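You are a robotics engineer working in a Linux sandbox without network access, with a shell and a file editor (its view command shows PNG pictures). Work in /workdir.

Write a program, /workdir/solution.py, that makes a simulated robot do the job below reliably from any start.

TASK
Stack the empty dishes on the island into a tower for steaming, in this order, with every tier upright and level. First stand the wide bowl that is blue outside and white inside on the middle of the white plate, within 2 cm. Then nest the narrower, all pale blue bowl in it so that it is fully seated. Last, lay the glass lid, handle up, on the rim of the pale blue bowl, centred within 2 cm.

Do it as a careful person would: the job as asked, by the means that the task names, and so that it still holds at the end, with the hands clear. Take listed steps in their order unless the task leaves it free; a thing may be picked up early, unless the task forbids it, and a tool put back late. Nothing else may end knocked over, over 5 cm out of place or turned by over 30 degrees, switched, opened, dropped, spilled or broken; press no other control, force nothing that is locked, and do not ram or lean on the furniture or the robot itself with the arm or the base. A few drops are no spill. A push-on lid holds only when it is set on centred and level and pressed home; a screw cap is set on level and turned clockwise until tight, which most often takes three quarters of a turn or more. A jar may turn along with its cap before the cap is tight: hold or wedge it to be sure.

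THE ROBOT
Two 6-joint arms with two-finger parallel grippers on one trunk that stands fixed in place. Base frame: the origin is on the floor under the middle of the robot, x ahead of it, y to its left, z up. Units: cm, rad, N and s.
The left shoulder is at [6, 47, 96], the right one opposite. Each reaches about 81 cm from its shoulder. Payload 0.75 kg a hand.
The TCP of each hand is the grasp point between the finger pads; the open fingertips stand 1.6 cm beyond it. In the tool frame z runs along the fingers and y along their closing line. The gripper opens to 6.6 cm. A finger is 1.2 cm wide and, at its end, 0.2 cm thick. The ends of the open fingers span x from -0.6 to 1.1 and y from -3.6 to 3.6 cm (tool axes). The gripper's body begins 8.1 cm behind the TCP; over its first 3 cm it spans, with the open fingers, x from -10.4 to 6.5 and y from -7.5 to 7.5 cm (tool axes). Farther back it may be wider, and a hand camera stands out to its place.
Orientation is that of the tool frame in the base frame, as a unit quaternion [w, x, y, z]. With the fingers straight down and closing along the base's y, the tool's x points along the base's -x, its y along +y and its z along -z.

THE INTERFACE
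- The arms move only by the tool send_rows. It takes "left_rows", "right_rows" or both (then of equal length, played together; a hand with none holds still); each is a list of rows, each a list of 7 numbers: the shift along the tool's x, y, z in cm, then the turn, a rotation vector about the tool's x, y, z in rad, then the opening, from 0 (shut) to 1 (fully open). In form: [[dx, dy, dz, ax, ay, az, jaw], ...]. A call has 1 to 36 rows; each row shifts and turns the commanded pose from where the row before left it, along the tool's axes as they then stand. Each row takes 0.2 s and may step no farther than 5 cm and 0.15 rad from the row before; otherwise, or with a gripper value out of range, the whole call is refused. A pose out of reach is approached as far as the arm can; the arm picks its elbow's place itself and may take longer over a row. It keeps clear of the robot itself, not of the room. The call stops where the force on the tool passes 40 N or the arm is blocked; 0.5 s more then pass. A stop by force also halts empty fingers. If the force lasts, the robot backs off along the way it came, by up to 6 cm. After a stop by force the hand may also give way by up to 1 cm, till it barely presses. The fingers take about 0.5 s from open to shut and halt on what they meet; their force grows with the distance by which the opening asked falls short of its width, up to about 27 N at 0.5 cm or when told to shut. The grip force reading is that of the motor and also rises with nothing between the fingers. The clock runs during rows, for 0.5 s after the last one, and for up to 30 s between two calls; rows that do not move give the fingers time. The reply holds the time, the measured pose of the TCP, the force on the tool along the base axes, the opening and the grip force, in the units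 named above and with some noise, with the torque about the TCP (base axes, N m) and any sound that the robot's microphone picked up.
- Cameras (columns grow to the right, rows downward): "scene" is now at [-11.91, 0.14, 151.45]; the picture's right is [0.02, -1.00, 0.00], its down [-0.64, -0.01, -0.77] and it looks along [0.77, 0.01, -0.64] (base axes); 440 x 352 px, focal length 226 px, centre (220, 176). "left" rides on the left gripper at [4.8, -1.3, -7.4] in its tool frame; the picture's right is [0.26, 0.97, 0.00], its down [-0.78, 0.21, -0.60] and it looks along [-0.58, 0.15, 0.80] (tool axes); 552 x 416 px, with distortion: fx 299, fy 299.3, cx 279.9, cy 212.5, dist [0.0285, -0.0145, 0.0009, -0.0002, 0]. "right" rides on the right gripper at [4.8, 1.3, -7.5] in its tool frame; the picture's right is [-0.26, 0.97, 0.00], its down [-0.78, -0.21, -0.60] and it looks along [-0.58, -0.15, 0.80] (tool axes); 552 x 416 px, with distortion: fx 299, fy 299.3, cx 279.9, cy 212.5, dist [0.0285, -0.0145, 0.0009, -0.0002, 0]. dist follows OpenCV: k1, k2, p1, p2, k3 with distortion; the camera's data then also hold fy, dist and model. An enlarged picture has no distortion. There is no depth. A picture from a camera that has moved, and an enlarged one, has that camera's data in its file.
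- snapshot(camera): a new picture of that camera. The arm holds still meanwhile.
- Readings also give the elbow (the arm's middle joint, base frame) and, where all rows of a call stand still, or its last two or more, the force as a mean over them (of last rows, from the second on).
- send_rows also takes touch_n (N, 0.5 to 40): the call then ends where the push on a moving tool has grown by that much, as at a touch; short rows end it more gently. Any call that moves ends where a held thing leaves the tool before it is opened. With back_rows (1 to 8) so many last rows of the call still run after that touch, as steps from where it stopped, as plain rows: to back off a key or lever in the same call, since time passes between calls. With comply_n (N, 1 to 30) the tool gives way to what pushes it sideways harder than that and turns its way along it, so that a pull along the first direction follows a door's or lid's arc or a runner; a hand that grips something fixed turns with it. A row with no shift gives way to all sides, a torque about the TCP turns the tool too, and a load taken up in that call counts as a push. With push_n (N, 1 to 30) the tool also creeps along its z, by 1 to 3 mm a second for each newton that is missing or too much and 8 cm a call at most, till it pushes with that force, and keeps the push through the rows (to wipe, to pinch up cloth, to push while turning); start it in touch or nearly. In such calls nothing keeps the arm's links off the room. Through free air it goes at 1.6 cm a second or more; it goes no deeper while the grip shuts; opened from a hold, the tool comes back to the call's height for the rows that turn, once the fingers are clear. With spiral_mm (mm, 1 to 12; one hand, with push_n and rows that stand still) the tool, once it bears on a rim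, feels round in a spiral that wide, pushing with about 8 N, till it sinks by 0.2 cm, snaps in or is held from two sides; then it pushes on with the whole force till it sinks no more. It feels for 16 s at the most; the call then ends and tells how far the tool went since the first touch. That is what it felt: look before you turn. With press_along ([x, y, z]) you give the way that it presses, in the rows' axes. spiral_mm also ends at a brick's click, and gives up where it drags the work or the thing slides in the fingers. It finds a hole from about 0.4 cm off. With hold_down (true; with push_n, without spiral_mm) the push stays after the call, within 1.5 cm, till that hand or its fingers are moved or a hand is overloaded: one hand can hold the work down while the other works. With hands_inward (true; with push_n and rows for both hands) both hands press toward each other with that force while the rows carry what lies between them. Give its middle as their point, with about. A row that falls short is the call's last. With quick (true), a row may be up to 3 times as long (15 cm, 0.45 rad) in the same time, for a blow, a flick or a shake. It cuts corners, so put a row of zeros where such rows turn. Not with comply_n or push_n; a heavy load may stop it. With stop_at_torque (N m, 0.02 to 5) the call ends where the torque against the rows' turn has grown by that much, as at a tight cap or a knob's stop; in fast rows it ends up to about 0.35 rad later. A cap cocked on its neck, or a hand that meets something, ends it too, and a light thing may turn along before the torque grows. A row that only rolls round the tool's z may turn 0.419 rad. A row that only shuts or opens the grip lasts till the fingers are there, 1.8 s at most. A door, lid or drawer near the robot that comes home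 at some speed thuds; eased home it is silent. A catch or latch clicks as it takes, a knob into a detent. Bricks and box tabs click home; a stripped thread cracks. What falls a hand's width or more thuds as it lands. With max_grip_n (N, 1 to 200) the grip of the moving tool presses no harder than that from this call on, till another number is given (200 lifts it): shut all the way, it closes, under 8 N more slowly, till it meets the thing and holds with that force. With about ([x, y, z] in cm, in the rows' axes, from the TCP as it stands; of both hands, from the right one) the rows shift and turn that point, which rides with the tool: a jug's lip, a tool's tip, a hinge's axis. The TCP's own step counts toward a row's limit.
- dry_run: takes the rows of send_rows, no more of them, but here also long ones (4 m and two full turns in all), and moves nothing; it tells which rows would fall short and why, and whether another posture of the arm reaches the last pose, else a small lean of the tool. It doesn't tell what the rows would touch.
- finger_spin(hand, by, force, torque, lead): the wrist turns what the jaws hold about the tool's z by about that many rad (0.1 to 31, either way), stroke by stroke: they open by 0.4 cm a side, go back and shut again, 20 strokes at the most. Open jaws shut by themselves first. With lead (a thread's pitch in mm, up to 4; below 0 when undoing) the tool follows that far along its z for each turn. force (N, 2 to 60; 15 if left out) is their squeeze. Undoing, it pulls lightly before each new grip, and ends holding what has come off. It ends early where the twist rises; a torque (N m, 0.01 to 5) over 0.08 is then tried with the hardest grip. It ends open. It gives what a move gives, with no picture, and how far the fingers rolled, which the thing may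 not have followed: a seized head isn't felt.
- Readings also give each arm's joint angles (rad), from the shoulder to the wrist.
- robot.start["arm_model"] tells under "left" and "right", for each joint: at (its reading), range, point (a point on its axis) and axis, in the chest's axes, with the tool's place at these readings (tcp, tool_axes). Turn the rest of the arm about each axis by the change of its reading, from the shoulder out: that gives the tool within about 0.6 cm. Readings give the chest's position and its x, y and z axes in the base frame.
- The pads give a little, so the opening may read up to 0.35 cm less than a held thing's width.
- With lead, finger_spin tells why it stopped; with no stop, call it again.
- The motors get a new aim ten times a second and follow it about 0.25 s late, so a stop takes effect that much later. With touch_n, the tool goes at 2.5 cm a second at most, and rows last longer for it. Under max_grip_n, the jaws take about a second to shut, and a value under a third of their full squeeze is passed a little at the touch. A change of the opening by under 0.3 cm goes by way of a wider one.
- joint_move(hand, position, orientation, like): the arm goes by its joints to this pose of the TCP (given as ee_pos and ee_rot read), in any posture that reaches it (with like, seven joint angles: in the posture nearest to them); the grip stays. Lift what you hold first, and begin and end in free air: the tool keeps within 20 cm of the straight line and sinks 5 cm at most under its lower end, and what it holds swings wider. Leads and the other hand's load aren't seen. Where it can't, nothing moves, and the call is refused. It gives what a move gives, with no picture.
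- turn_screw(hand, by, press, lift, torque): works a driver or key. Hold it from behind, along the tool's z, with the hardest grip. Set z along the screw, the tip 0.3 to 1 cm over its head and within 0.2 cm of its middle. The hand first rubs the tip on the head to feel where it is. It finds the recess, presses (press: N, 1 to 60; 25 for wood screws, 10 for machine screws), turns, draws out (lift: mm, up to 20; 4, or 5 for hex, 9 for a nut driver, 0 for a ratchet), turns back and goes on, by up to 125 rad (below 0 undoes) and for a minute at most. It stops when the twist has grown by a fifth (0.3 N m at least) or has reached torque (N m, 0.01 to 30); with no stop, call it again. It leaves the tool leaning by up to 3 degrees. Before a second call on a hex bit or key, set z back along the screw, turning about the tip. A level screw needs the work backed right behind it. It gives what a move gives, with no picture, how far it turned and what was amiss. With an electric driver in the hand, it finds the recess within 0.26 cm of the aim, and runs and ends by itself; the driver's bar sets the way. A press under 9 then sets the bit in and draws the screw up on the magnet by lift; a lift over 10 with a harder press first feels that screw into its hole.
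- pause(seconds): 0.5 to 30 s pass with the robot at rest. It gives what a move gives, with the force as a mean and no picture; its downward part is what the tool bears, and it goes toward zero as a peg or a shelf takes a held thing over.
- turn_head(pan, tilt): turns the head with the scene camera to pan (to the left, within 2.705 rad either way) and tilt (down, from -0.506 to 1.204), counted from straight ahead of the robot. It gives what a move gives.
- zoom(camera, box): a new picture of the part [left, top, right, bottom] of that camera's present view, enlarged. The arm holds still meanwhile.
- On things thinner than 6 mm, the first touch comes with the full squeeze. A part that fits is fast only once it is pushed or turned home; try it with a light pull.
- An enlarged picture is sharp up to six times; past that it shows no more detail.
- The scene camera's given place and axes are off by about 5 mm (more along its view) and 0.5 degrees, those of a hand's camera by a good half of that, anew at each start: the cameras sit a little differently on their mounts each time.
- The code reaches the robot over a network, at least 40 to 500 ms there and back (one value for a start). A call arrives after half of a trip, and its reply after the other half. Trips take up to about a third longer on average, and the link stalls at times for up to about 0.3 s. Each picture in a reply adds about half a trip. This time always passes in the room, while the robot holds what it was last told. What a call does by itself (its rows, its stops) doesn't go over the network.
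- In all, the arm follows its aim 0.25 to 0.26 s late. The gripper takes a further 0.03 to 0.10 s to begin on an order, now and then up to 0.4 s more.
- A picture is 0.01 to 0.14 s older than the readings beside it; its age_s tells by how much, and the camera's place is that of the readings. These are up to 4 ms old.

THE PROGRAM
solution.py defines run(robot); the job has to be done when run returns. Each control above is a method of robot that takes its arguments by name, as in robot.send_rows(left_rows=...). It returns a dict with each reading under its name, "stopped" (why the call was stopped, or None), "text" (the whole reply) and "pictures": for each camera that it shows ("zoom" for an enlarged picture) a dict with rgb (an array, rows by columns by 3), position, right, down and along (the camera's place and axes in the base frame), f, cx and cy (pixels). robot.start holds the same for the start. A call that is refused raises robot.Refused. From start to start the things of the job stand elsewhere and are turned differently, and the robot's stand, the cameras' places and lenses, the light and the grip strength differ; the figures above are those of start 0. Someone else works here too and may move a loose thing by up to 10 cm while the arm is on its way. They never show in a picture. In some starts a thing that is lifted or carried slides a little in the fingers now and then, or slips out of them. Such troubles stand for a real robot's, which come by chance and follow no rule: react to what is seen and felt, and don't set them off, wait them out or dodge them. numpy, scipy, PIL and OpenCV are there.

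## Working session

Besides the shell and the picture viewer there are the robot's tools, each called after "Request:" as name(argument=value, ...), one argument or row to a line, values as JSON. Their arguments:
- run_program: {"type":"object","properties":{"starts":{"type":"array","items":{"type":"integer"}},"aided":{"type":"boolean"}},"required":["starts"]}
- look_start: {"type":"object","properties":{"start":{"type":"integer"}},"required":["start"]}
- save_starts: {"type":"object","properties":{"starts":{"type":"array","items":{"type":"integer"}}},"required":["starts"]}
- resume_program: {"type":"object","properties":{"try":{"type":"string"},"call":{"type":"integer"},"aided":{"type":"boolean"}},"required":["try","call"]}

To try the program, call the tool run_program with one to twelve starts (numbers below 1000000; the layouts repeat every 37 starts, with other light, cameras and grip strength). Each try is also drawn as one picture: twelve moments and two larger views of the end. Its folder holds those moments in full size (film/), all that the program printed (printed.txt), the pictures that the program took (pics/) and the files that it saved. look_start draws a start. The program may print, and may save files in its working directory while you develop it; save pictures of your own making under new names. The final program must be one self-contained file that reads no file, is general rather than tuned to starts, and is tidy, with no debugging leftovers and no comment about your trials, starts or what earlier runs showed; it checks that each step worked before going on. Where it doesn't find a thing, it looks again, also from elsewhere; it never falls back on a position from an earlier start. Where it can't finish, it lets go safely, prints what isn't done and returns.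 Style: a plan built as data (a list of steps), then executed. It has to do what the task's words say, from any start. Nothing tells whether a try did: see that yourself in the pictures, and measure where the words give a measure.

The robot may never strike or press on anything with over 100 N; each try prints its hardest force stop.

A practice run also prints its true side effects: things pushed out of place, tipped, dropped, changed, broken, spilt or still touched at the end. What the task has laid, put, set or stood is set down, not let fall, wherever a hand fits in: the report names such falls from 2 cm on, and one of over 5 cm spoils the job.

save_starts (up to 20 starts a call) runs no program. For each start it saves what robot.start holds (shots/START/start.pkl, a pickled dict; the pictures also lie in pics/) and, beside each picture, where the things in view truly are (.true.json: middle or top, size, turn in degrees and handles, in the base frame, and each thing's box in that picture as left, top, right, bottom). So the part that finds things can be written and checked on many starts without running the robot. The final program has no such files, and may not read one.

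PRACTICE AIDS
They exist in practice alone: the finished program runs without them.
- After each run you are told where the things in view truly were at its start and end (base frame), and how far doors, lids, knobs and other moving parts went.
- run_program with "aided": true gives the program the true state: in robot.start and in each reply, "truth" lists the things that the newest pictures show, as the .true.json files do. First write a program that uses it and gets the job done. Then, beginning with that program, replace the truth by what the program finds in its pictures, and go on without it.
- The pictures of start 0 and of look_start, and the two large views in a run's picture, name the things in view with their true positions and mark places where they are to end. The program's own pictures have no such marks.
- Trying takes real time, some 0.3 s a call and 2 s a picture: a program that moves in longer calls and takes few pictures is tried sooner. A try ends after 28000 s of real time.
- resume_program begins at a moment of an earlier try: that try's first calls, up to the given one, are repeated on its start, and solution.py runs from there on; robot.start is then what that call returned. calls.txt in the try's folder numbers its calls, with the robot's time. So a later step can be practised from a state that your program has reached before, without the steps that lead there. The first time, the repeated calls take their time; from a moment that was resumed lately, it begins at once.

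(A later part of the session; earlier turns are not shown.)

```bash
cd /workdir; wc -l dev/p*.py; cat dev/build.sh
```

```text
  106 dev/p1_geom.py
  102 dev/p2_dishes.py
  227 dev/p3_arm.py
  224 dev/p3_arm_old.py
  233 dev/p3_arm_stairs.py
  132 dev/p4_plan.py
  216 dev/p5_fit.py
  105 dev/p6_search.py
  471 dev/p7_task.py
 1816 total
#!/bin/bash
cd /workdir/dev; cat p1_geom.py p2_dishes.py p5_fit.py p6_search.py p3_arm.py p4_plan.py p7_task.py "$@" > ../solution.py; python3 -c "import ast;ast.parse(open('../solution.py').read())"
```

```bash
cd /workdir/dev; cat p1_geom.py p2_dishes.py p5_fit.py p6_search.py
```

```text
"""Stacks plate, wide bowl, pale bowl and glass lid into a tower for steaming.

Lengths are in cm and angles in rad, in the robot's base frame unless a name says otherwise.
"""
from dataclasses import dataclass
from functools import cached_property

import cv2
import numpy as np
from scipy.spatial.transform import Rotation

UP = np.array([0.0, 0.0, 1.0])
COUNTER_Z = 91.4


# ---------------------------------------------------------------------------- geometry

def unit(v):
    return v / np.maximum(np.linalg.norm(v, axis=-1, keepdims=True), 1e-9)


def flat(v):
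    return v * np.array([1.0, 1.0, 0.0])


def gap(a, b):
    """Horizontal distance."""
    return np.linalg.norm(flat(a - b), axis=-1)


def heading(azimuth, elevation=0.0):
    azimuth, elevation = np.broadcast_arrays(azimuth, elevation)
    return np.stack([np.cos(azimuth) * np.cos(elevation), np.sin(azimuth) * np.cos(elevation), np.sin(elevation)], -1)


def azimuth_of(v):
    return np.arctan2(v[..., 1], v[..., 0])


def circle(radius, height, count=120):
    return radius * heading(np.linspace(0, 2 * np.pi, count, endpoint=False)) + height * UP


def turn(vector):
    return Rotation.from_rotvec(vector).as_matrix()


def turn_vector(matrix):
    return Rotation.from_matrix(matrix).as_rotvec()


def axes_from(y, z):
    return np.stack([np.cross(y, z), y, z], -1)


@dataclass
class Pose:
    """Place and axes of a hand's TCP, a camera or the middle of a dish's foot. Either may be a batch."""
    p: np.ndarray
    R: np.ndarray

    def __matmul__(self, other):
        return Pose(self.p + (self.R @ other.p[..., None])[..., 0], self.R @ other.R)

    def __getitem__(self, index):
        return Pose(self.p[index], self.R[index])

    def inverse(self):
        return Pose(-self.R.T @ self.p, self.R.T)

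    def shifted(self, by):
        return Pose(self.p + by, self.R)

    def spun(self, yaw):
        """The same pose turned about its own z."""
        return Pose(self.p, self.R @ turn(np.multiply.outer(yaw, UP)))

    def points(self, local):
        return self.p[..., None, :] + local @ np.swapaxes(self.R, -1, -2)

    def above(self, height):
        """The point so far along its z."""
        return self.p + height * self.R[..., 2]

    def toward(self, other, share):
        """The pose at a share of the straight way to another pose."""
        share = np.asarray(share)[..., None]
        return Pose(self.p + share * (other.p - self.p), turn(share * turn_vector(other.R @ self.R.T)) @ self.R)

    def levelled(self):
        """The same pose with its z turned upright the shortest way."""
        about = np.cross(self.R[:, 2], UP)
        return Pose(self.p, turn(about / np.sinc(self.tilt / np.pi)) @ self.R)

    @property
    def tilt(self):
        return np.arccos(np.clip(self.R[2, 2], -1, 1))


def upright(foot):
    return Pose(np.asarray(foot, float), np.eye(3))


def camera_pose(picture):
    axes = np.transpose([picture["right"], picture["down"], picture["along"]])
    return Pose(np.array(picture["position"], float), Rotation.from_matrix(axes).as_matrix())


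# ---------------------------------------------------------------------------- the dishes

@dataclass(frozen=True)
class Patch:
    """A patch of a dish's surface, with the range of its colour as compared with the counter's stone."""
    radius: float              # toward the camera; away from it if negative
    height: float
    brightness: tuple = (0.0, 9.0)
    blueness: tuple = (-1.0, 1.0)
    roughness: float = 0.06


@dataclass(frozen=True)
class Dish:
    """A round dish. Its shape is given in pairs of radius and height above the foot."""
    name: str
    shells: tuple              # outlines of its opaque, convex parts, each from the bottom up
    rings: tuple               # circles that show as edges
    bulk: tuple                # cylinders that hold it, the widest first
    patches: tuple
    clear: float = 0.55        # share of its edges that a picture must bear out if it stands free
    seat: float = 0.0          # height at which the next tier's foot rests in or on it
    pinch: tuple = ()          # top of the wall, or middle of the knob, that is gripped
    bite: float = 0.0          # how far down a wall the fingertips go at most
    flare: float = 0.0         # slant of the gripped wall
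    lean: int = 0              # most degrees by which the fingers can lean about their closing line
    width: tuple = ()          # least and greatest opening of fingers that hold it
    wide_open: float = 6.6     # opening of the fingers as they come
    loose: float = 6.6         # how much they open to leave it
    on_side: tuple = ()        # tilt and height of the foot's middle if it can lie on its side

    @property
    def radius(self):
        return self.bulk[0][0]

    @property
    def height(self):
        return self.bulk[-1][1]

    def radius_below(self, height):
        return max(radius for radius, level in self.shells[0] if level < height)

    def middle(self, pose):
        return pose.above(self.height / 2)

    def cylinders(self, pose):
        """Middle of the top, and radius, of upright cylinders that hold it at a pose."""
        slant = np.sin(pose.tilt)
        return [(flat(pose.above(height / 2)) + (pose.above(height)[2] + slant * radius) * UP,
                 np.hypot(radius, slant * height / 2)) for radius, height in self.bulk]

    def distance(self, points, pose):
        """How far some points are from it at a pose."""
        return np.min([np.hypot(np.maximum(gap(points, top) - radius, 0), np.maximum(points[..., 2] - top[2], 0))
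                       for top, radius in self.cylinders(pose)], axis=0)

    def lying(self, middle):
        """Its poses on its side on the counter, pointing all ways from a place."""
        if not self.on_side:
            return []
        tilt, height = self.on_side
        turns = [turn(azimuth * UP) @ turn([tilt, 0.0, 0.0]) for azimuth in np.radians(np.arange(0, 360, 30))]
        return [Pose(flat(middle - self.height / 2 * R[:, 2]) + (COUNTER_Z + height) * UP, R) for R in turns]


PLATE = Dish("white plate",
             shells=(((5.5, 0.0), (9.99, 1.81), (9.95, 1.95)),), rings=(), bulk=((10.0, 2.0),),
             patches=(Patch(6.5, 1.0, (0.6, 9.0), (-0.15, 0.12)), Patch(-3.0, 0.6, (0.6, 9.0), (-0.15, 0.12))),
             seat=0.6)
WIDE = Dish("wide blue and white bowl",
            shells=(((3.45, 0.05), (4.99, 1.67), (5.99, 2.76), (6.8, 4.04), (7.22, 5.32), (7.38, 6.77)),),
            rings=((7.35, 6.78), (3.46, 0.93)), bulk=((7.5, 6.8),),
            patches=(Patch(-6.5, 4.6, (0.5, 9.0), (-0.25, 0.15)), Patch(7.2, 5.3, blueness=(0.2, 1.0), roughness=0.2)),
            seat=0.85, pinch=(7.47, 6.78), bite=3.2, flare=0.3, lean=60, width=(0.35, 2.2), wide_open=5.4, loose=2.2)
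PALE = Dish("pale blue bowl",
            shells=(((3.48, 0.0), (3.79, 0.63), (4.4, 2.25), (5.22, 4.97), (5.95, 8.2)),),
            rings=((5.97, 8.19), (5.74, 8.35), (3.41, 0.85)), bulk=((6.0, 8.3),),
            patches=(Patch(-5.0, 5.0, (0.35, 9.0), (0.02, 0.45)), Patch(5.3, 5.5, blueness=(-0.1, 0.4), roughness=0.2)),
            clear=0.68, seat=8.35, pinch=(5.82, 8.26), bite=3.7, flare=0.24, lean=55, width=(0.2, 1.7), wide_open=5.4,
            loose=1.2, on_side=(1.29, 3.5))
LID = Dish("glass lid",
           shells=(((8.1, 0.0), (9.0, 0.79), (9.0, 0.95), (8.1, 1.48)), ((1.16, 3.2), (0.85, 4.3)),
                   ((1.58, 4.47), (1.94, 4.85), (2.01, 5.46), (1.69, 5.8))),
           rings=((8.21, 1.4), (8.05, 0.01)), bulk=((9.0, 1.6), (6.0, 3.0), (2.0, 5.8)),
           patches=(Patch(0.8, 5.8, (0.0, 0.85), roughness=0.2), Patch(5.0, 2.5, (0.35, 9.0), roughness=0.5)),
           pinch=(0.0, 5.1), lean=70, width=(1.4, 4.6))
DISHES = (PLATE, WIDE, PALE, LID)


@dataclass(frozen=True)
class Hob:
    """The hob and the pan on it, as blocks that stretch away and to the right."""
    corners: tuple             # upper near left corners, from where the line of the hob's left edge meets the counter's front

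    def distance(self, points, pose):
        return np.min([np.linalg.norm(np.maximum((points - corner) * [-1, 1, 1], 0), axis=-1)
                       for corner in pose.points(np.array(self.corners))], axis=0)


HOB = Hob(corners=((6.0, 0.0, 1.0), (12.0, -6.0, 14.0)))


# ---------------------------------------------------------------------------- fitting a dish to a picture

class View:
    """A picture without distortion, with the pose of its camera."""

    def __init__(self, picture, camera):
        self.eye, self.axes = camera.p, camera.R.T
        self.f, self.centre = picture["f"], np.array([picture["cx"], picture["cy"]])
        self.rgb = picture["rgb"].astype(np.float32)
        self.size = np.array(self.rgb.shape[1::-1])

    def depth(self, points):
        return (points - self.eye) @ self.axes[2]

    def pixels(self, points):
        local = (points - self.eye) @ self.axes.T
        return self.centre + self.f * local[..., :2] / np.maximum(local[..., 2:], 1e-3)

    def holds(self, points):
        pixels = self.pixels(points)
        return ((pixels > 2) & (pixels < self.size - 3)).all(-1) & (self.depth(points) > 1.5)

    @cached_property
    def gradients(self):
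        return gradient_squares(self.rgb)

    @cached_property
    def stone(self):
        """Colour of the counter's speckled stone, the grainiest part of the picture."""
        grain = graininess(self.rgb)
        return np.median(self.rgb[grain >= np.percentile(grain, 75)], axis=0) + 1.0


def graininess(rgb):
    grey = rgb.mean(2)
    return cv2.medianBlur(np.minimum(8 * np.abs(grey - cv2.blur(grey, (5, 5))), 255).astype(np.uint8), 15)


def gradient_squares(rgb):
    """Squares and product (xx, xy, yy) of a picture's colour gradient."""
    smooth = cv2.GaussianBlur(rgb, (0, 0), 0.8)
    gx, gy = (cv2.Sobel(smooth, cv2.CV_32F, *order, scale=1 / 8) for order in ((1, 0), (0, 1)))
    return np.dstack([(gx * gx).mean(2), (gx * gy).mean(2), (gy * gy).mean(2)])


def sample(image, pixels):
    grid = pixels.reshape(len(pixels), -1, 2).astype(np.float32)
    values = cv2.remap(image, grid, None, cv2.INTER_LINEAR)
    return values.reshape(pixels.shape[:-1] + image.shape[2:])


def hidden(points, eye, middles, radii):
    """Which points the balls hide from an eye."""
    rays = points - eye
    lengths = np.linalg.norm(rays, axis=-1)
    along = (middles - eye) @ np.swapaxes(rays / lengths[..., None], -1, -2)
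    beside = ((middles - eye) ** 2).sum(-1)[..., None] - along ** 2
    return ((beside < radii[:, None] ** 2) & (along > 0) & (along < lengths[..., None, :] + radii[:, None])).any(-2)


def walled_off(points, eye, shells, pose):
    """Which points the shells of a dish at a pose hide from an eye."""
    rays = points[:, None] + np.arange(0.4, 30, 0.2)[:, None] * unit(eye - points)[:, None]
    local = (rays - pose.p) @ pose.R
    radius, height = np.hypot(local[..., 0], local[..., 1]), local[..., 2]
    walled = np.zeros(len(points), bool)
    for shell in shells:
        radii, heights = np.transpose(shell)
        inside = radius < np.interp(height, heights, radii, left=0)
        walled |= (np.diff(inside) & (height[:, 1:] < heights[-1] + 0.1)).any(1)
    return walled


def behind(points, eye, others):
    """Which points any of some pairs of dish and pose hide from an eye."""
    return np.any([np.zeros(len(points), bool)] + [walled_off(points, eye, dish.shells, pose) for dish, pose in others], axis=0)


def edges(view, dish, pose, spacing=5.0):
    """Points of a dish that should show as edges, and the edges' directions in the picture."""
    eye_height = (view.eye - pose.p) @ pose.R[:, 2]
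    loops = [(pose.points(circle(*ring)), [shell for shell in dish.shells if shell[-1][1] > min(ring[1] + 0.3, eye_height)])
             for ring in dish.rings]
    for number, shell in enumerate(dish.shells):
        body = pose.points(np.vstack([circle(*level) for level in shell]))
        hull = cv2.convexHull(view.pixels(body).astype(np.float32), returnPoints=False)[:, 0]
        loops.append((body[hull], dish.shells[number + 1:]))
    points, directions = [], []
    for loop, covers in loops:
        loop = np.vstack([loop, loop[:1]])
        pixels = np.clip(view.pixels(loop), -view.size, 2 * view.size)
        run = np.r_[0, np.linalg.norm(np.diff(pixels, axis=0), axis=1).cumsum()]
        at = np.arange(0, run[-1], spacing)[:, None] + [-2, 0, 2]
        spots = np.stack([np.interp(at, run, axis, period=run[-1] or 1) for axis in loop.T], -1)
        spots = spots[view.holds(spots[:, 1]) & ~walled_off(spots[:, 1], view.eye, covers, pose)]
        points.append(spots[:, 1])
        directions.append(unit(view.pixels(spots[:, 2]) - view.pixels(spots[:, 0])))
    return np.vstack(points), np.vstack(directions)


def edge_profiles(view, pixels, along, across, reach):
    """How much the picture looks like an edge running `along`, and how steep it is, out to `reach` pixels across."""
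    offsets = np.arange(-reach, reach + 1.0)[:, None, None] * across[:, None, None]
    xx, xy, yy = np.moveaxis(sample(view.gradients, pixels[:, None, None] + offsets
                                    + np.arange(-6, 7, 1.5)[:, None] * along[:, None, None]), -1, 0)
    nx, ny = across.T[:, :, None, None]
    steep = np.maximum(nx * nx * xx + 2 * nx * ny * xy + ny * ny * yy, 0)
    straight = (steep - 3 * (xx + yy - steep)) / (xx + yy + 2.0)
    return np.maximum(straight, -0.5).mean(-1), np.sqrt(steep).mean(-1)


def summits(profiles):
    """Where the profiles have a maximum, and its exact offset from their middle."""
    before, here, after = profiles[:, :-2], profiles[:, 1:-1], profiles[:, 2:]
    offset = np.arange(here.shape[1]) - here.shape[1] // 2 + 0.5 * (before - after) / np.minimum(before - 2 * here + after, -1e-6)
    return (here > before) & (here >= after), offset


def edge_peaks(straight, steep):
    """Likely edges in the profiles: the profile's number, the offset in pixels and a weight.

    A border between smooth glaze and speckled stone of like colour is faint: it is straight without being the steepest.
    """
    weight = straight[:, 1:-1]
    sharp, sharp_at = summits(steep)
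    faint, faint_at = summits(steep * np.maximum(straight, 0))
    faint &= cv2.dilate((sharp & (weight > 0.4)).astype(np.uint8), np.ones((1, 3))) == 0
    peaks = np.nonzero((sharp | faint) & (weight > 0.2))
    return peaks[0], np.where(sharp, sharp_at, faint_at)[peaks], weight[peaks]


@dataclass
class Fit:
    pose: Pose
    support: float             # share of the edges in view that the picture bears out
    count: int                 # number of edge points in view


def best_fit(fits):
    return max(fits, key=lambda fit: fit.support)


def fit_dish(view, dish, guess, spread, pivot=None, balls=None, others=()):
    """The pose of a dish that best explains the edges in a view.

    `spread` tells how far it may be from the guess: shifted in x, y, z and tilted about its own x, y round `pivot`.
    `balls` (an arm) and `others` (pairs of dish and pose) hide parts of it.
    """
    pivot = guess.p if pivot is None else pivot
    spread = np.array(spread, float) + 1e-4
    rng = np.random.default_rng(0)
    state = np.zeros(5)

    def posed(state):
        shift, tilt = np.split(state * spread, [3])
        R = turn(guess.R[:, :2] @ tilt)
        return Pose(pivot + shift + R @ (guess.p - pivot), R @ guess.R)

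    for narrowing in (2.5, 1.0, 0.4, 0.0, 0.0):
        pose = posed(state)
        points, along = edges(view, dish, pose)
        seen = ~behind(points, view.eye, others)
        if balls is not None and len(points):
            seen &= ~hidden(points, view.eye, *balls)
        if seen.sum() < 15:
            return Fit(guess, 0.0, 0)
        points, along = points[seen], along[seen]
        across, pixels = along[:, ::-1] * [1, -1], view.pixels(points)
        local = pose.inverse().points(points)
        slopes = np.stack([((view.pixels(posed(state + 0.01 * d).points(local)) - pixels) * across).sum(1) / 0.01
                           for d in np.eye(5)], 1)
        reach = int(np.clip(narrowing * np.percentile(np.linalg.norm(slopes, axis=1), 80), 5, 90))
        row, offset, weight = edge_peaks(*edge_profiles(view, pixels, along, across, reach))
        if len(row) < 15:
            return Fit(guess, 0.0, len(points))
        slack = 1.0 + reach / 25

        def agreement(steps):
            """For each step of the state and each peak, how well the peak fits."""
            return weight * np.exp(-0.5 * ((steps @ slopes[row].T - offset) / slack) ** 2)

        steps = np.zeros((1, 5))
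        if narrowing:
            picks = rng.choice(len(row), (1500, 2 + (spread > 0.01).sum() // 2), p=weight / weight.sum())
            A = slopes[row[picks]]
            wanted = np.swapaxes(A, 1, 2) @ offset[picks][..., None] - 4 * state[:, None]
            steps = np.vstack([steps, np.linalg.solve(np.swapaxes(A, 1, 2) @ A + 4 * np.eye(5), wanted)[..., 0]])
        for keep in (20, 20, 20, 20, 1, 1):
            best = np.maximum.reduceat(agreement(steps), np.flatnonzero(np.diff(row, prepend=-1)), axis=1)
            steps = steps[np.argsort(1.5 * ((state + steps) ** 2).sum(1) - best.sum(1))[:keep]]
            A = np.swapaxes(agreement(steps)[..., None] * slopes[row], 1, 2) / (3 * slack ** 2)
            steps = np.linalg.solve(A @ slopes[row] + np.eye(5), (A @ offset - state)[..., None])[..., 0]
        state = state + steps[0]
    borne_out = np.unique(row[(np.abs(slopes[row] @ steps[0] - offset) < 2.0) & (weight > 0.4)])
    return Fit(posed(state), len(borne_out) / len(points), len(points))


def looks_like(view, dish, pose, others=()):
    """Whether a view shows the colours of a dish at a pose, as far as `others` do not hide it."""
    arc = heading(azimuth_of((view.eye - pose.p) @ pose.R) + np.linspace(-0.7, 0.7, 25))
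    for patch in dish.patches:
        points = pose.points(patch.radius * arc + patch.height * UP)
        points = points[view.holds(points)]
        if len(points) < 10:
            return False
        if behind(points, view.eye, others).mean() > 0.2:
            continue
        red, green, blue = (sample(view.rgb, view.pixels(points)) / view.stone).T
        brightness = (red + green + blue) / 3
        if not (patch.brightness[0] < np.median(brightness) < patch.brightness[1]
                and patch.blueness[0] < np.median((blue - red) / (blue + red + 0.02)) < patch.blueness[1]
                and np.median(np.abs(np.diff(brightness))) < patch.roughness * np.median(brightness)):
            return False
    return True


# ---------------------------------------------------------------------------- searching the counter

CELL = 0.25


class CounterMap:
    """The counter as seen from above, put together from views that share one eye."""

    def __init__(self, views):
        self.views, self.eye = views, views[0].eye
        x, y = np.mgrid[10:100:CELL, -75:75:CELL]
        self.grid = np.dstack([x, y, np.full_like(x, COUNTER_Z)])
        self.rgb = np.zeros(self.grid.shape, np.float32)
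        for view in views:
            held = view.holds(self.grid)
            self.rgb[held] = (160 * sample(view.rgb, view.pixels(self.grid)) / view.stone)[held]

    def scale(self, height):
        """How much larger things at a height show than on the counter."""
        return (self.eye[2] - COUNTER_Z) / (self.eye[2] - COUNTER_Z - height)

    def peaks(self, score, least, height):
        """Upright poses on the counter under what shows at the peaks of a score and lies at a height, the best first."""
        peaks = (score == cv2.dilate(score, np.ones((13, 13)))) & (score > least)
        spots = self.grid[peaks][np.argsort(-score[peaks])[:25]]
        return [upright(flat(self.eye + (spot - self.eye) / self.scale(height)) + COUNTER_Z * UP) for spot in spots]

    def rims(self, dish):
        """Poses at which a ring like the dish's rim shows."""
        radius, height = max(dish.shells[0])
        xx, xy, yy = np.moveaxis(gradient_squares(self.rgb), -1, 0)
        v, u = np.mgrid[-52:53, -52:53]
        twice = 2 * np.arctan2(v, u)
        score = -1.0
        for stretch in (0.97, 1.0, 1.03):
            band = np.exp(-0.3 * (np.hypot(u, v) - radius * self.scale(height) * stretch / CELL) ** 2)
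            score = np.maximum(score, sum(cv2.filter2D(part / (xx + yy + 6.0), -1, band * wave / band.sum())
                                          for part, wave in ((xx - yy, np.cos(twice)), (2 * xy, np.sin(twice)))))
        return self.peaks(score, 0.15, height)

    def pale_patches(self):
        """Poses of the pale bowl on its side at which a smooth patch of its colour and size shows."""
        red, _, blue = np.moveaxis(cv2.blur(self.rgb, (5, 5)), -1, 0)
        pale = (self.smooth & (blue > 1.02 * red) & (blue < 2 * red) & (blue > 80)).astype(np.float32)
        score = cv2.GaussianBlur(pale, (0, 0), 3.5 / CELL) - cv2.GaussianBlur(pale, (0, 0), 7.0 / CELL)
        return [PALE.lying(pose.p)[0] for pose in self.peaks(score, 0.1, 5.0)]

    @cached_property
    def smooth(self):
        grain = graininess(self.rgb)
        return grain <= 0.3 * np.percentile(grain, 90)

    @cached_property
    def bare(self):
        colour = cv2.blur(self.rgb, (11, 11))
        return ~self.smooth & (colour.mean(2) > 70) & (np.ptp(colour, axis=2) < 0.25 * colour.mean(2))

    def hob_corner(self):
        """The point of the counter's front edge in line with where the stone ends toward the right."""
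        widths = self.bare.sum(1)
        front = np.argmax(widths > 0.6 * widths.max())
        shares = self.bare[front + int(8 / CELL):front + int(45 / CELL)].mean(0)
        return self.grid[front, np.argmin(np.cumsum(shares - 0.2))]

    def free_spots(self, dish, pose):
        """Places, 1 cm apart, with enough bare stone round them for a dish that is taken from a pose."""
        free = self.bare | (gap(self.grid, pose.p) < dish.radius + 1.5)
        room = cv2.distanceTransform(np.pad(free, 1).astype(np.uint8), cv2.DIST_L2, 5)[1:-1, 1:-1] * CELL
        return self.grid[::4, ::4][room[::4, ::4] > dish.radius + 1.5]


class HeadCamera:
    """The scene camera, which enlarges what it is asked to look at."""

    def __init__(self, robot):
        self.robot = robot
        self.picture = robot.start["pictures"]["scene"]
        self.shift = np.zeros(3)

    def view_of(self, picture):
        return View(picture, camera_pose(picture).shifted(self.shift))

    @property
    def eye(self):
        return self.shift + self.picture["position"]

    def face(self, point):
        way = point - self.eye
        self.robot.turn_head(pan=float(azimuth_of(way)), tilt=float(min(np.arctan2(-way[2], gap(way, 0)), 1.2)))
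        self.picture = self.robot.snapshot(camera="scene")["pictures"]["scene"]

    def look(self, point, half_width=16.0):
        """An enlarged view round a point; the head turns if that lies at the picture's edge."""
        if not self.view_of(self.picture).holds(point + circle(10.0, 0.0, 8)).all():
            self.face(point)
        whole = self.view_of(self.picture)
        half = whole.size * np.clip(half_width * whole.f / whole.depth(point) / whole.size[0], 1 / 12, 1 / 2)
        middle = np.clip(whole.pixels(point), half, whole.size - half)
        reply = self.robot.zoom(camera="scene", box=np.r_[middle - half, middle + half].tolist())
        return self.view_of(reply["pictures"]["zoom"])

    def map(self, y=0.0):
        return CounterMap([self.look(np.array([50.0, y + side, COUNTER_Z + 3]), 40.0) for side in (24, -24)])
```

```bash
cd /workdir/dev; cat p3_arm.py p4_plan.py
```

```text
# ---------------------------------------------------------------------------- the arms

FULL_OPENING = 6.6
CRUISE_Z = COUNTER_Z + 18.0    # an empty hand travels above this height
EASY_REACH = 55.5              # with the wrist farther from the shoulder, friction may read as a stopping force
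EASY_LEVER = 50.0              # with a longer lever the shoulder may fail to lift a dish
HELD_BACK = 0.35               # a hand that stays so far short of its goal touches something
SAG = np.radians([0, 1.0, 0, 0, 0, 0])     # how far the joints give under a dish's weight

# Standard deviations of the six joint zeros and the shoulder's place, and of a dish's place and tilt seen from the hand.
FIRST_DOUBT = np.r_[np.radians([1.0, 0.5, 0.5, 2.0, 1.2, 2.5]), 0.7, 0.7, 0.5]
DRIFT = np.r_[np.radians([0.1, 0.2, 0.2, 0.3, 0.3, 0.3]), 0.3, 0.3, 0.2]
SIGHT_NOISE = np.repeat([0.15, 0.014], 3)


def play(q):
    """How far each joint trails its command; the shoulder trails more the farther out the arm is."""
    outreach = (np.cos(q[1]) + np.cos(q[1] + q[2])) / 2
    return np.radians([0.15, 0.65 + 0.65 * outreach ** 2, 0.45, 0.24, 0.3, 0.2])


def hand_balls(opening):
    """The gripper as balls (x, y, z, radius) in the tool frame."""
    balls = [(0, 0, -12.5, 3.8), (0, 0, -16, 3.8), (0, 0, -20, 4.0), (-7.8, 0, -10.8, 3.2), (-4.5, 0, -12.5, 2.2),
             (5.3, 0, -8.2, 2.0)]
    for side in (-1, 1):
        balls += [(0, side * 2.2, -10, 3.0), (0, side * 5.6, -9.8, 2.4)]
        balls += [(0.2, side * (opening / 2 + 0.75 * r), z, r)
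                  for z, r in ((1.0, 0.6), (0.0, 0.7), (-1.3, 1.0), (-3.0, 1.4), (-5.0, 1.9), (-7.0, 2.2))]
    return np.array(balls, float)


class Arm:
    """One arm: its kinematics, and moves that make up for the play and the zero errors of its joints."""

    def __init__(self, robot, side):
        self.robot, self.side = robot, side
        self.reading = robot.start
        model = robot.start["arm_model"][side]
        shoulder, elbow, wrist = (np.array(model["point"][i]) for i in (1, 3, 5))
        self.shoulder = shoulder + robot.start["chest position"]
        self.upper, self.fore = np.linalg.norm(elbow - shoulder), np.linalg.norm(wrist - elbow)
        self.hand = np.linalg.norm(model["tcp"] - wrist)

        tcp = Pose(np.array(robot.start[side + "_ee_pos"], float),
                   Rotation.from_quat(np.roll(robot.start[side + "_ee_rot"], -1)).as_matrix())
        self.camera = tcp.inverse() @ camera_pose(robot.start["pictures"][side])
        self.zero = self.joints(tcp) - self.motor_angles
        self.bias = np.zeros(6)
        self.doubt = np.diag(FIRST_DOUBT ** 2)
        self.lead = np.zeros(6)
        self.opening = FULL_OPENING
        self.home = self.forward(np.array([0.15 * np.sign(shoulder[1]), 1.75, -1.35, 0.0, 1.6, 0.0]))

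    @property
    def motor_angles(self):
        mirror = -np.sign(self.shoulder[1])
        return np.delete(self.reading[self.side + "_joint angles"], 2) * [mirror, -1, -1, mirror, 1, mirror]

    @property
    def angles(self):
        return self.motor_angles + self.zero + self.bias

    @property
    def pose(self):
        return self.forward(self.angles)

    @property
    def width(self):
        return self.reading[self.side + "_width"]

    @property
    def holding(self):
        return self.opening == 0 and self.width > 0.1

    def wrist(self, pose):
        """Place of the wrist for a TCP pose, from the shoulder."""
        return pose.p - self.hand * pose.R[..., 2] - self.shoulder

    def forward(self, q):
        """TCP pose for joints (azimuth, upper arm's elevation, elbow bend, roll, pitch, roll)."""
        fore = heading(q[..., 0], q[..., 1] + q[..., 2])
        R = axes_from(heading(q[..., 0] + np.pi / 2), fore) @ Rotation.from_euler("ZYZ", q[..., 3:]).as_matrix()
        elbow = self.shoulder + self.upper * heading(q[..., 0], q[..., 1])
        return Pose(elbow + self.fore * fore + self.hand * R[..., 2], R)

    def joints(self, pose):
        """The elbow-up joints for a TCP pose; one out of reach gives a straight arm."""
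        w = self.wrist(pose)
        azimuth = azimuth_of(w)
        cos_bend = ((w ** 2).sum(-1) - self.upper ** 2 - self.fore ** 2) / (2 * self.upper * self.fore)
        bend = -np.arccos(np.clip(cos_bend, -1, 1))
        rise = (np.arctan2(w[..., 2], gap(w, 0))
                - np.arctan2(self.fore * np.sin(bend), self.upper + self.fore * np.cos(bend)))
        W = np.swapaxes(axes_from(heading(azimuth + np.pi / 2), heading(azimuth, rise + bend)), -1, -2) @ pose.R
        return np.stack([azimuth, rise, bend, np.arctan2(W[..., 1, 2], W[..., 0, 2]),
                         np.arccos(np.clip(W[..., 2, 2], -1, 1)), np.arctan2(W[..., 2, 1], -W[..., 2, 0])], -1)

    def strain(self, pose, least_bend=0.2):
        """How awkward a TCP pose is; infinite where the arm cannot take it."""
        _, rise, bend, roll, pitch, spin = np.moveaxis(np.abs(self.joints(pose)), -1, 0)
        fits = ((bend > least_bend) & (bend < 2.6) & (rise < 2.6)
                & (roll < 2.2) & (pitch > 0.15) & (pitch < 2.1) & (spin < 2.8))
        cost = (8 * np.maximum(0.9 - bend, 0) ** 2 + 6 * np.maximum(0.78 - bend, 0)
                + 2 * np.maximum(0.45 - pitch, 0) + 0.1 * roll + 0.05 * spin)
        return np.where(fits, cost, np.inf)

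    def lever(self, pose, load):
        """Mean lever about the shoulder of the arm at a TCP pose with a dish at a point."""
        elbow = self.upper * np.cos(self.joints(pose)[..., 1])
        return (elbow + gap(self.wrist(pose), 0) + gap((pose.p + load) / 2, self.shoulder)) / 3

    def balls(self, pose, opening):
        """Middles and radii of the balls that make up the gripper and the forearm."""
        hand = hand_balls(opening)
        q = self.joints(pose)
        fore = heading(q[..., 0], q[..., 1] + q[..., 2])[..., None, :]
        forearm = (self.shoulder + self.wrist(pose))[..., None, :] - np.arange(4.0, self.fore, 4.0)[:, None] * fore
        return (np.concatenate([pose.points(hand[:, :3]), forearm], -2),
                np.concatenate([hand[:, 3], np.full(forearm.shape[-2], 3.6)]))

    def lowest(self, pose):
        """Height of the gripper's lowest point."""
        hand = hand_balls(FULL_OPENING)
        return (pose.points(hand[:, :3])[..., 2] - hand[:, 3]).min(-1)

    def raised(self, pose, by):
        """A TCP pose shifted upward by a vector, and drawn in so that a nearly straight arm stretches no more."""
        reach = np.maximum(np.linalg.norm(self.wrist(pose), axis=-1) + 0.1, EASY_REACH)
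        wrist = self.wrist(pose) + by
        excess = gap(wrist, 0) - np.sqrt(np.maximum(reach ** 2 - wrist[..., 2] ** 2, 0))
        return pose.shifted(by - np.maximum(excess, 0)[..., None] * unit(flat(wrist)))

    def view(self):
        picture = self.robot.zoom(camera=self.side, box=[0, 0, *self.robot.start["pictures"][self.side]["rgb"].shape[1::-1]])
        return View(picture["pictures"]["zoom"], self.pose @ self.camera)

    def calibrate(self, seen, known, height):
        """Corrects the joints' zeros and the shoulder's place, so that a dish `seen` from the hand is where it is `known`."""
        in_tool = self.pose.inverse() @ seen

        def miss(change):
            dish = self.forward(self.angles + change[:6]).shifted(change[6:]) @ in_tool
            return np.r_[dish.above(height) - known.above(height), (dish.R - known.R)[:, 2]]

        slopes = np.transpose([miss(1e-4 * d) - miss(np.zeros(9)) for d in np.eye(9)]) / 1e-4
        doubt = self.doubt + np.diag(DRIFT ** 2)
        gain = doubt @ slopes.T @ np.linalg.inv(slopes @ doubt @ slopes.T + np.diag(SIGHT_NOISE ** 2))
        change = -gain @ miss(np.zeros(9))
        self.bias, self.shoulder = self.bias + change[:6], self.shoulder + change[6:]
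        self.doubt = doubt - gain @ slopes @ doubt

    def send(self, rows):
        """Plays rows of shift and turn; False if the robot stopped them."""
        rows = [[*map(float, row), self.opening / FULL_OPENING] for row in rows]
        for first in range(0, len(rows), 36):
            self.reading = self.robot.send_rows(**{self.side + "_rows": rows[first:first + 36]})
            if self.reading["stopped"]:
                self.lead = -SAG * (self.opening == 0)
                return False
        return True

    def follow(self, path, pressing):
        """Runs through joint positions, each joint commanded ahead by its play in the way it goes."""
        aims = [path[0] + self.lead]
        for last, q in zip(path, path[1:]):
            self.lead = np.clip(self.lead + 10 * (q - last), -play(q), play(q))
            aims.append(q + self.lead)
        poses = self.forward(np.array(aims) - self.bias)
        rows = []
        for i in range(1, len(aims)):
            step = poses[i - 1].inverse() @ poses[i]
            count = int(max(np.linalg.norm(step.p) / 4.5, np.linalg.norm(turn_vector(step.R)) / 0.14)) + 1
            rows += [np.r_[step.p, turn_vector(step.R)] / count] * count
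        if not self.send(rows):
            return False
        if pressing:
            self.lead = aims[-1] - self.angles
        return True

    def path(self, start, goal, step, straight):
        """Joint positions between two TCP poses, about `step` apart."""
        length = max(np.linalg.norm(goal.p - start.p), 30 * np.linalg.norm(turn_vector(goal.R @ start.R.T)))
        shares = np.linspace(0, 1, int(length / 12) + 2 if straight else 2)
        knots = self.joints(start.toward(goal, shares))
        count = int(max(length, 20 * np.abs(np.diff(knots, axis=0)).sum(0).max()) / step) + 1
        return np.stack([np.interp(np.linspace(0, 1, count + 1), shares, joint) for joint in knots.T], 1)

    def move(self, goal, step=1.5, straight=True, pressing=False):
        """Moves the TCP to a pose, and goes on after a stop unless the fingers have lost their hold."""
        for _ in range(6):
            if self.follow(self.path(self.pose, goal, step, straight), pressing):
                return True
            if self.opening == 0 and not self.holding:
                break
        return False

    def reach(self, goal, step=1.5, within=0.2):
        """Moves straight to a pose and corrects what is missing; if something holds the hand back, it eases off."""
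        misses, surplus = [], np.zeros(6)
        while len(misses) < 4 and self.move(goal, step) and np.linalg.norm(self.pose.p - goal.p) > within:
            misses.append(goal.p - self.pose.p)
            surplus += self.joints(goal) - self.angles
            if len(misses) == 3 and misses[2] @ unit(misses[0]) > max(0.7 * np.linalg.norm(misses[0]), HELD_BACK):
                self.lead = self.lead + surplus
                self.move(self.pose)
                break
        return np.linalg.norm(self.pose.p - goal.p) < 1.5

    def travel(self, goal):
        """Takes the empty hand to a pose, up and over all that stands on the counter."""
        for extra in (1.0, 4.0, 8.0, 12.0):
            out, over = (self.raised(pose, max(CRUISE_Z + extra - self.lowest(pose), 0) * UP)
                         for pose in (self.pose, goal))
            if self.lowest(self.forward(self.path(out, over, 3.5, False))).min() > CRUISE_Z:
                break
        return ((self.lowest(self.pose) > CRUISE_Z + extra - 1 or self.move(out, 2.0))
                and self.move(over, 3.5, straight=False) and self.reach(goal, 2.0, within=1.0))

    def rest(self):
        self.send(np.zeros((3, 6)))

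    def open_to(self, opening):
        self.opening = opening
        self.rest()


# ---------------------------------------------------------------------------- choosing grips and ways

YAWS = np.radians(np.arange(-180, 180, 10.0))
STANDOFF = 5.5                 # how far above its grip the hand waits
HEADROOM = 2.8                 # how high a carried dish passes over others
ON_WALL = 3.9                  # a longer stretch of the fingers on a curved wall twists the bowl round


def grip_pose(dish, lean, flip, short):
    """TCP pose in the dish's frame: on the wall below the rim, or `short` of the knob's middle.

    The fingers `lean` about their closing line; `flip` (1 or -1) tells which way round the hand is.
    """
    radius, height = dish.pinch
    down = heading(0.0, -dish.flare - np.pi / 2)
    fingers = np.cos(lean) * down + np.sin(lean) * np.array([0.0, 1.0, 0.0])
    half = min(dish.bite / np.cos(lean), ON_WALL) / 2
    inward = half * np.cos(lean) * down + (half - 1.6) * fingers if dish.bite else -short * fingers
    return Pose([radius, 0.0, height] + inward, axes_from(flip * heading(0.0, -dish.flare), fingers))


def way_out(dish, pose):
    """Direction along the gripped wall in which the fingers leave a dish at a pose."""
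    return pose.R @ heading(0.0, np.pi / 2 - dish.flare)


def backed_off(arm, dish, pose, grip, distance):
    """TCP pose at a distance from its grip on a dish at a pose."""
    return arm.raised(pose @ grip, distance * way_out(dish, pose))


def clearance(middles, radii, others):
    """Least distance of balls from the counter and from the things that stand in `others`."""
    room = np.min([middles[..., 2] - COUNTER_Z] + [thing.distance(middles, pose) for thing, pose in others.items()], axis=0)
    return (room - radii).min(-1)


def body_clearance(arm, pose, opening, others):
    """Clearance of the gripper and the forearm, but for the fingers' ends."""
    middles, radii = arm.balls(pose, opening)
    return clearance(middles[..., radii > 1.2, :], radii[radii > 1.2], others)


def station_cost(arm, dish, grip, poses, opening, others, eye, sight, least_bend=0.4, least_room=0.25):
    """Cost of holding a dish by a grip at each of some poses; `sight` weighs how much the arm hides it from the eye."""
    tcp = poses @ grip
    room = body_clearance(arm, tcp, opening, others)
    rim = poses.points(circle(*dish.bulk[0], 36))
    cost = (0.7 * arm.strain(tcp, least_bend) + 0.3 * arm.strain(arm.raised(tcp, 10 * UP)) + 0.3 * np.maximum(3.0 - room, 0)
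            + 0.5 * np.maximum(arm.lever(tcp, poses.p) - EASY_LEVER + 1.5, 0)
            + sight * hidden(rim, eye, *arm.balls(tcp, opening)).mean(-1))
    return np.where(room > least_room, cost, np.inf)


def carry_height(dish, start, end, others):
    """Height of the foot at which a dish passes over all that stands along its way."""
    way = np.linspace(start.p, end.p, 30)
    tops = [top[2] for other in DISHES if other in others for top, radius in other.cylinders(others[other])
            if gap(way, top).min() < radius + dish.radius + 3.5]
    return max(tops + [start.p[2], end.p[2]]) + HEADROOM + 3.5 * np.sin(start.tilt)


@dataclass
class Carry:
    """A way to take a dish from one pose to another with one arm."""
    cost: float
    arm: Arm
    grip: Pose
    start: Pose
    end: Pose
    height: float

    def passable(self, dish, others):
        arm = self.arm
        a, b = (arm.raised(pose @ self.grip, (self.height - pose.p[2]) * UP) for pose in (self.start, self.end))
        way = a.toward(b, np.linspace(0, 1, 16))
        waiting = backed_off(arm, dish, self.start, self.grip, STANDOFF)
        return (np.isfinite(arm.strain(way)).all() and np.abs(np.diff(arm.joints(way), axis=0)).max() < 0.5
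                and body_clearance(arm, way, 2.0, others).min() > 2.0
                and np.isfinite(arm.strain(waiting)) and body_clearance(arm, waiting, dish.wide_open, others) > 1.0)


def plan_carry(arms, dish, start, end, others, eye, short=0.0):
    """The easiest Carry between two poses of a dish, whatever their yaw, or None."""
    height = carry_height(dish, start, end, others)
    lowest = max(start.p[2], end.p[2]) + HEADROOM
    sag, flips = (0.5, (1,)) if dish is LID else (2.0, (1, -1))
    starts, ends = start.spun(YAWS), end.spun(YAWS)
    turning = np.arccos(np.clip((np.einsum("iab,jab->ij", starts.R, ends.R) - 1) / 2, -1, 1))
    options = []
    for arm in arms:
        for lean in np.radians(np.arange(-dish.lean, dish.lean + 1, 5)):
            for flip in flips:
                grip = grip_pose(dish, lean, flip, short)
                taking = station_cost(arm, dish, grip, starts, dish.wide_open, others, eye, 1.0)
                putting = station_cost(arm, dish, grip, ends, dish.loose + 0.9, others, eye, 2.0)
                total = taking[:, None] + putting + 0.15 * turning + sag * lean ** 2
                i, j = np.unravel_index(total.argmin(), total.shape)
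                options += [Carry(total[i, j] + 0.05 * (height + extra - lowest), arm, grip, start.spun(YAWS[i]),
                                  end.spun(YAWS[j]), height + extra) for extra in (0.0, 3.0) if np.isfinite(total[i, j])]
    return next((carry for carry in sorted(options, key=lambda c: c.cost) if carry.passable(dish, others)), None)


def look_pose(arm, middle, R, distance):
    """TCP pose with the axes R that puts a point, at a distance from the hand's camera, into the free part of its picture."""
    return Pose(middle - R @ (arm.camera.p + distance * arm.camera.R @ unit(np.array([0.0, -0.2, 1.0]))), R)


def outward_axes(arm, point, slant):
    """Tool axes with the fingers down, but for a slant away from the shoulder toward a point."""
    azimuth = azimuth_of(point - arm.shoulder)
    return axes_from(heading(azimuth + np.pi / 2), heading(azimuth, slant - np.pi / 2))


def plan_looks(arm, dish, tcp, where):
    """TCP poses from which the hand's camera sees the whole dish, those most like the pose `tcp` first."""
    middle, rim = dish.middle(where[dish]), where[dish].points(circle(*dish.bulk[0], 24))
    options = []
    for share in np.linspace(0, 1, 6):
        R = tcp.toward(Pose(tcp.p, outward_axes(arm, middle, 0.45)), share).R
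        for distance in (23.0, 27.0, 32.0, 38.0):
            pose = look_pose(arm, middle, R, distance)
            eye = (pose @ arm.camera).p
            steepness = unit(eye - middle)[2]
            covered = behind(rim, eye, [(other, where[other]) for other in DISHES if other is not dish]).mean()
            cost = (arm.strain(pose, 0.5) + share + 0.04 * distance + 3 * covered
                    + 6 * max(0.42 - steepness, 0) + 2 * max(steepness - 0.8, 0))
            if np.isfinite(cost) and clearance(*arm.balls(pose, FULL_OPENING), where) > 3.5:
                options.append((cost, pose))
    return [pose for _, pose in sorted(options, key=lambda option: option[0])]
```

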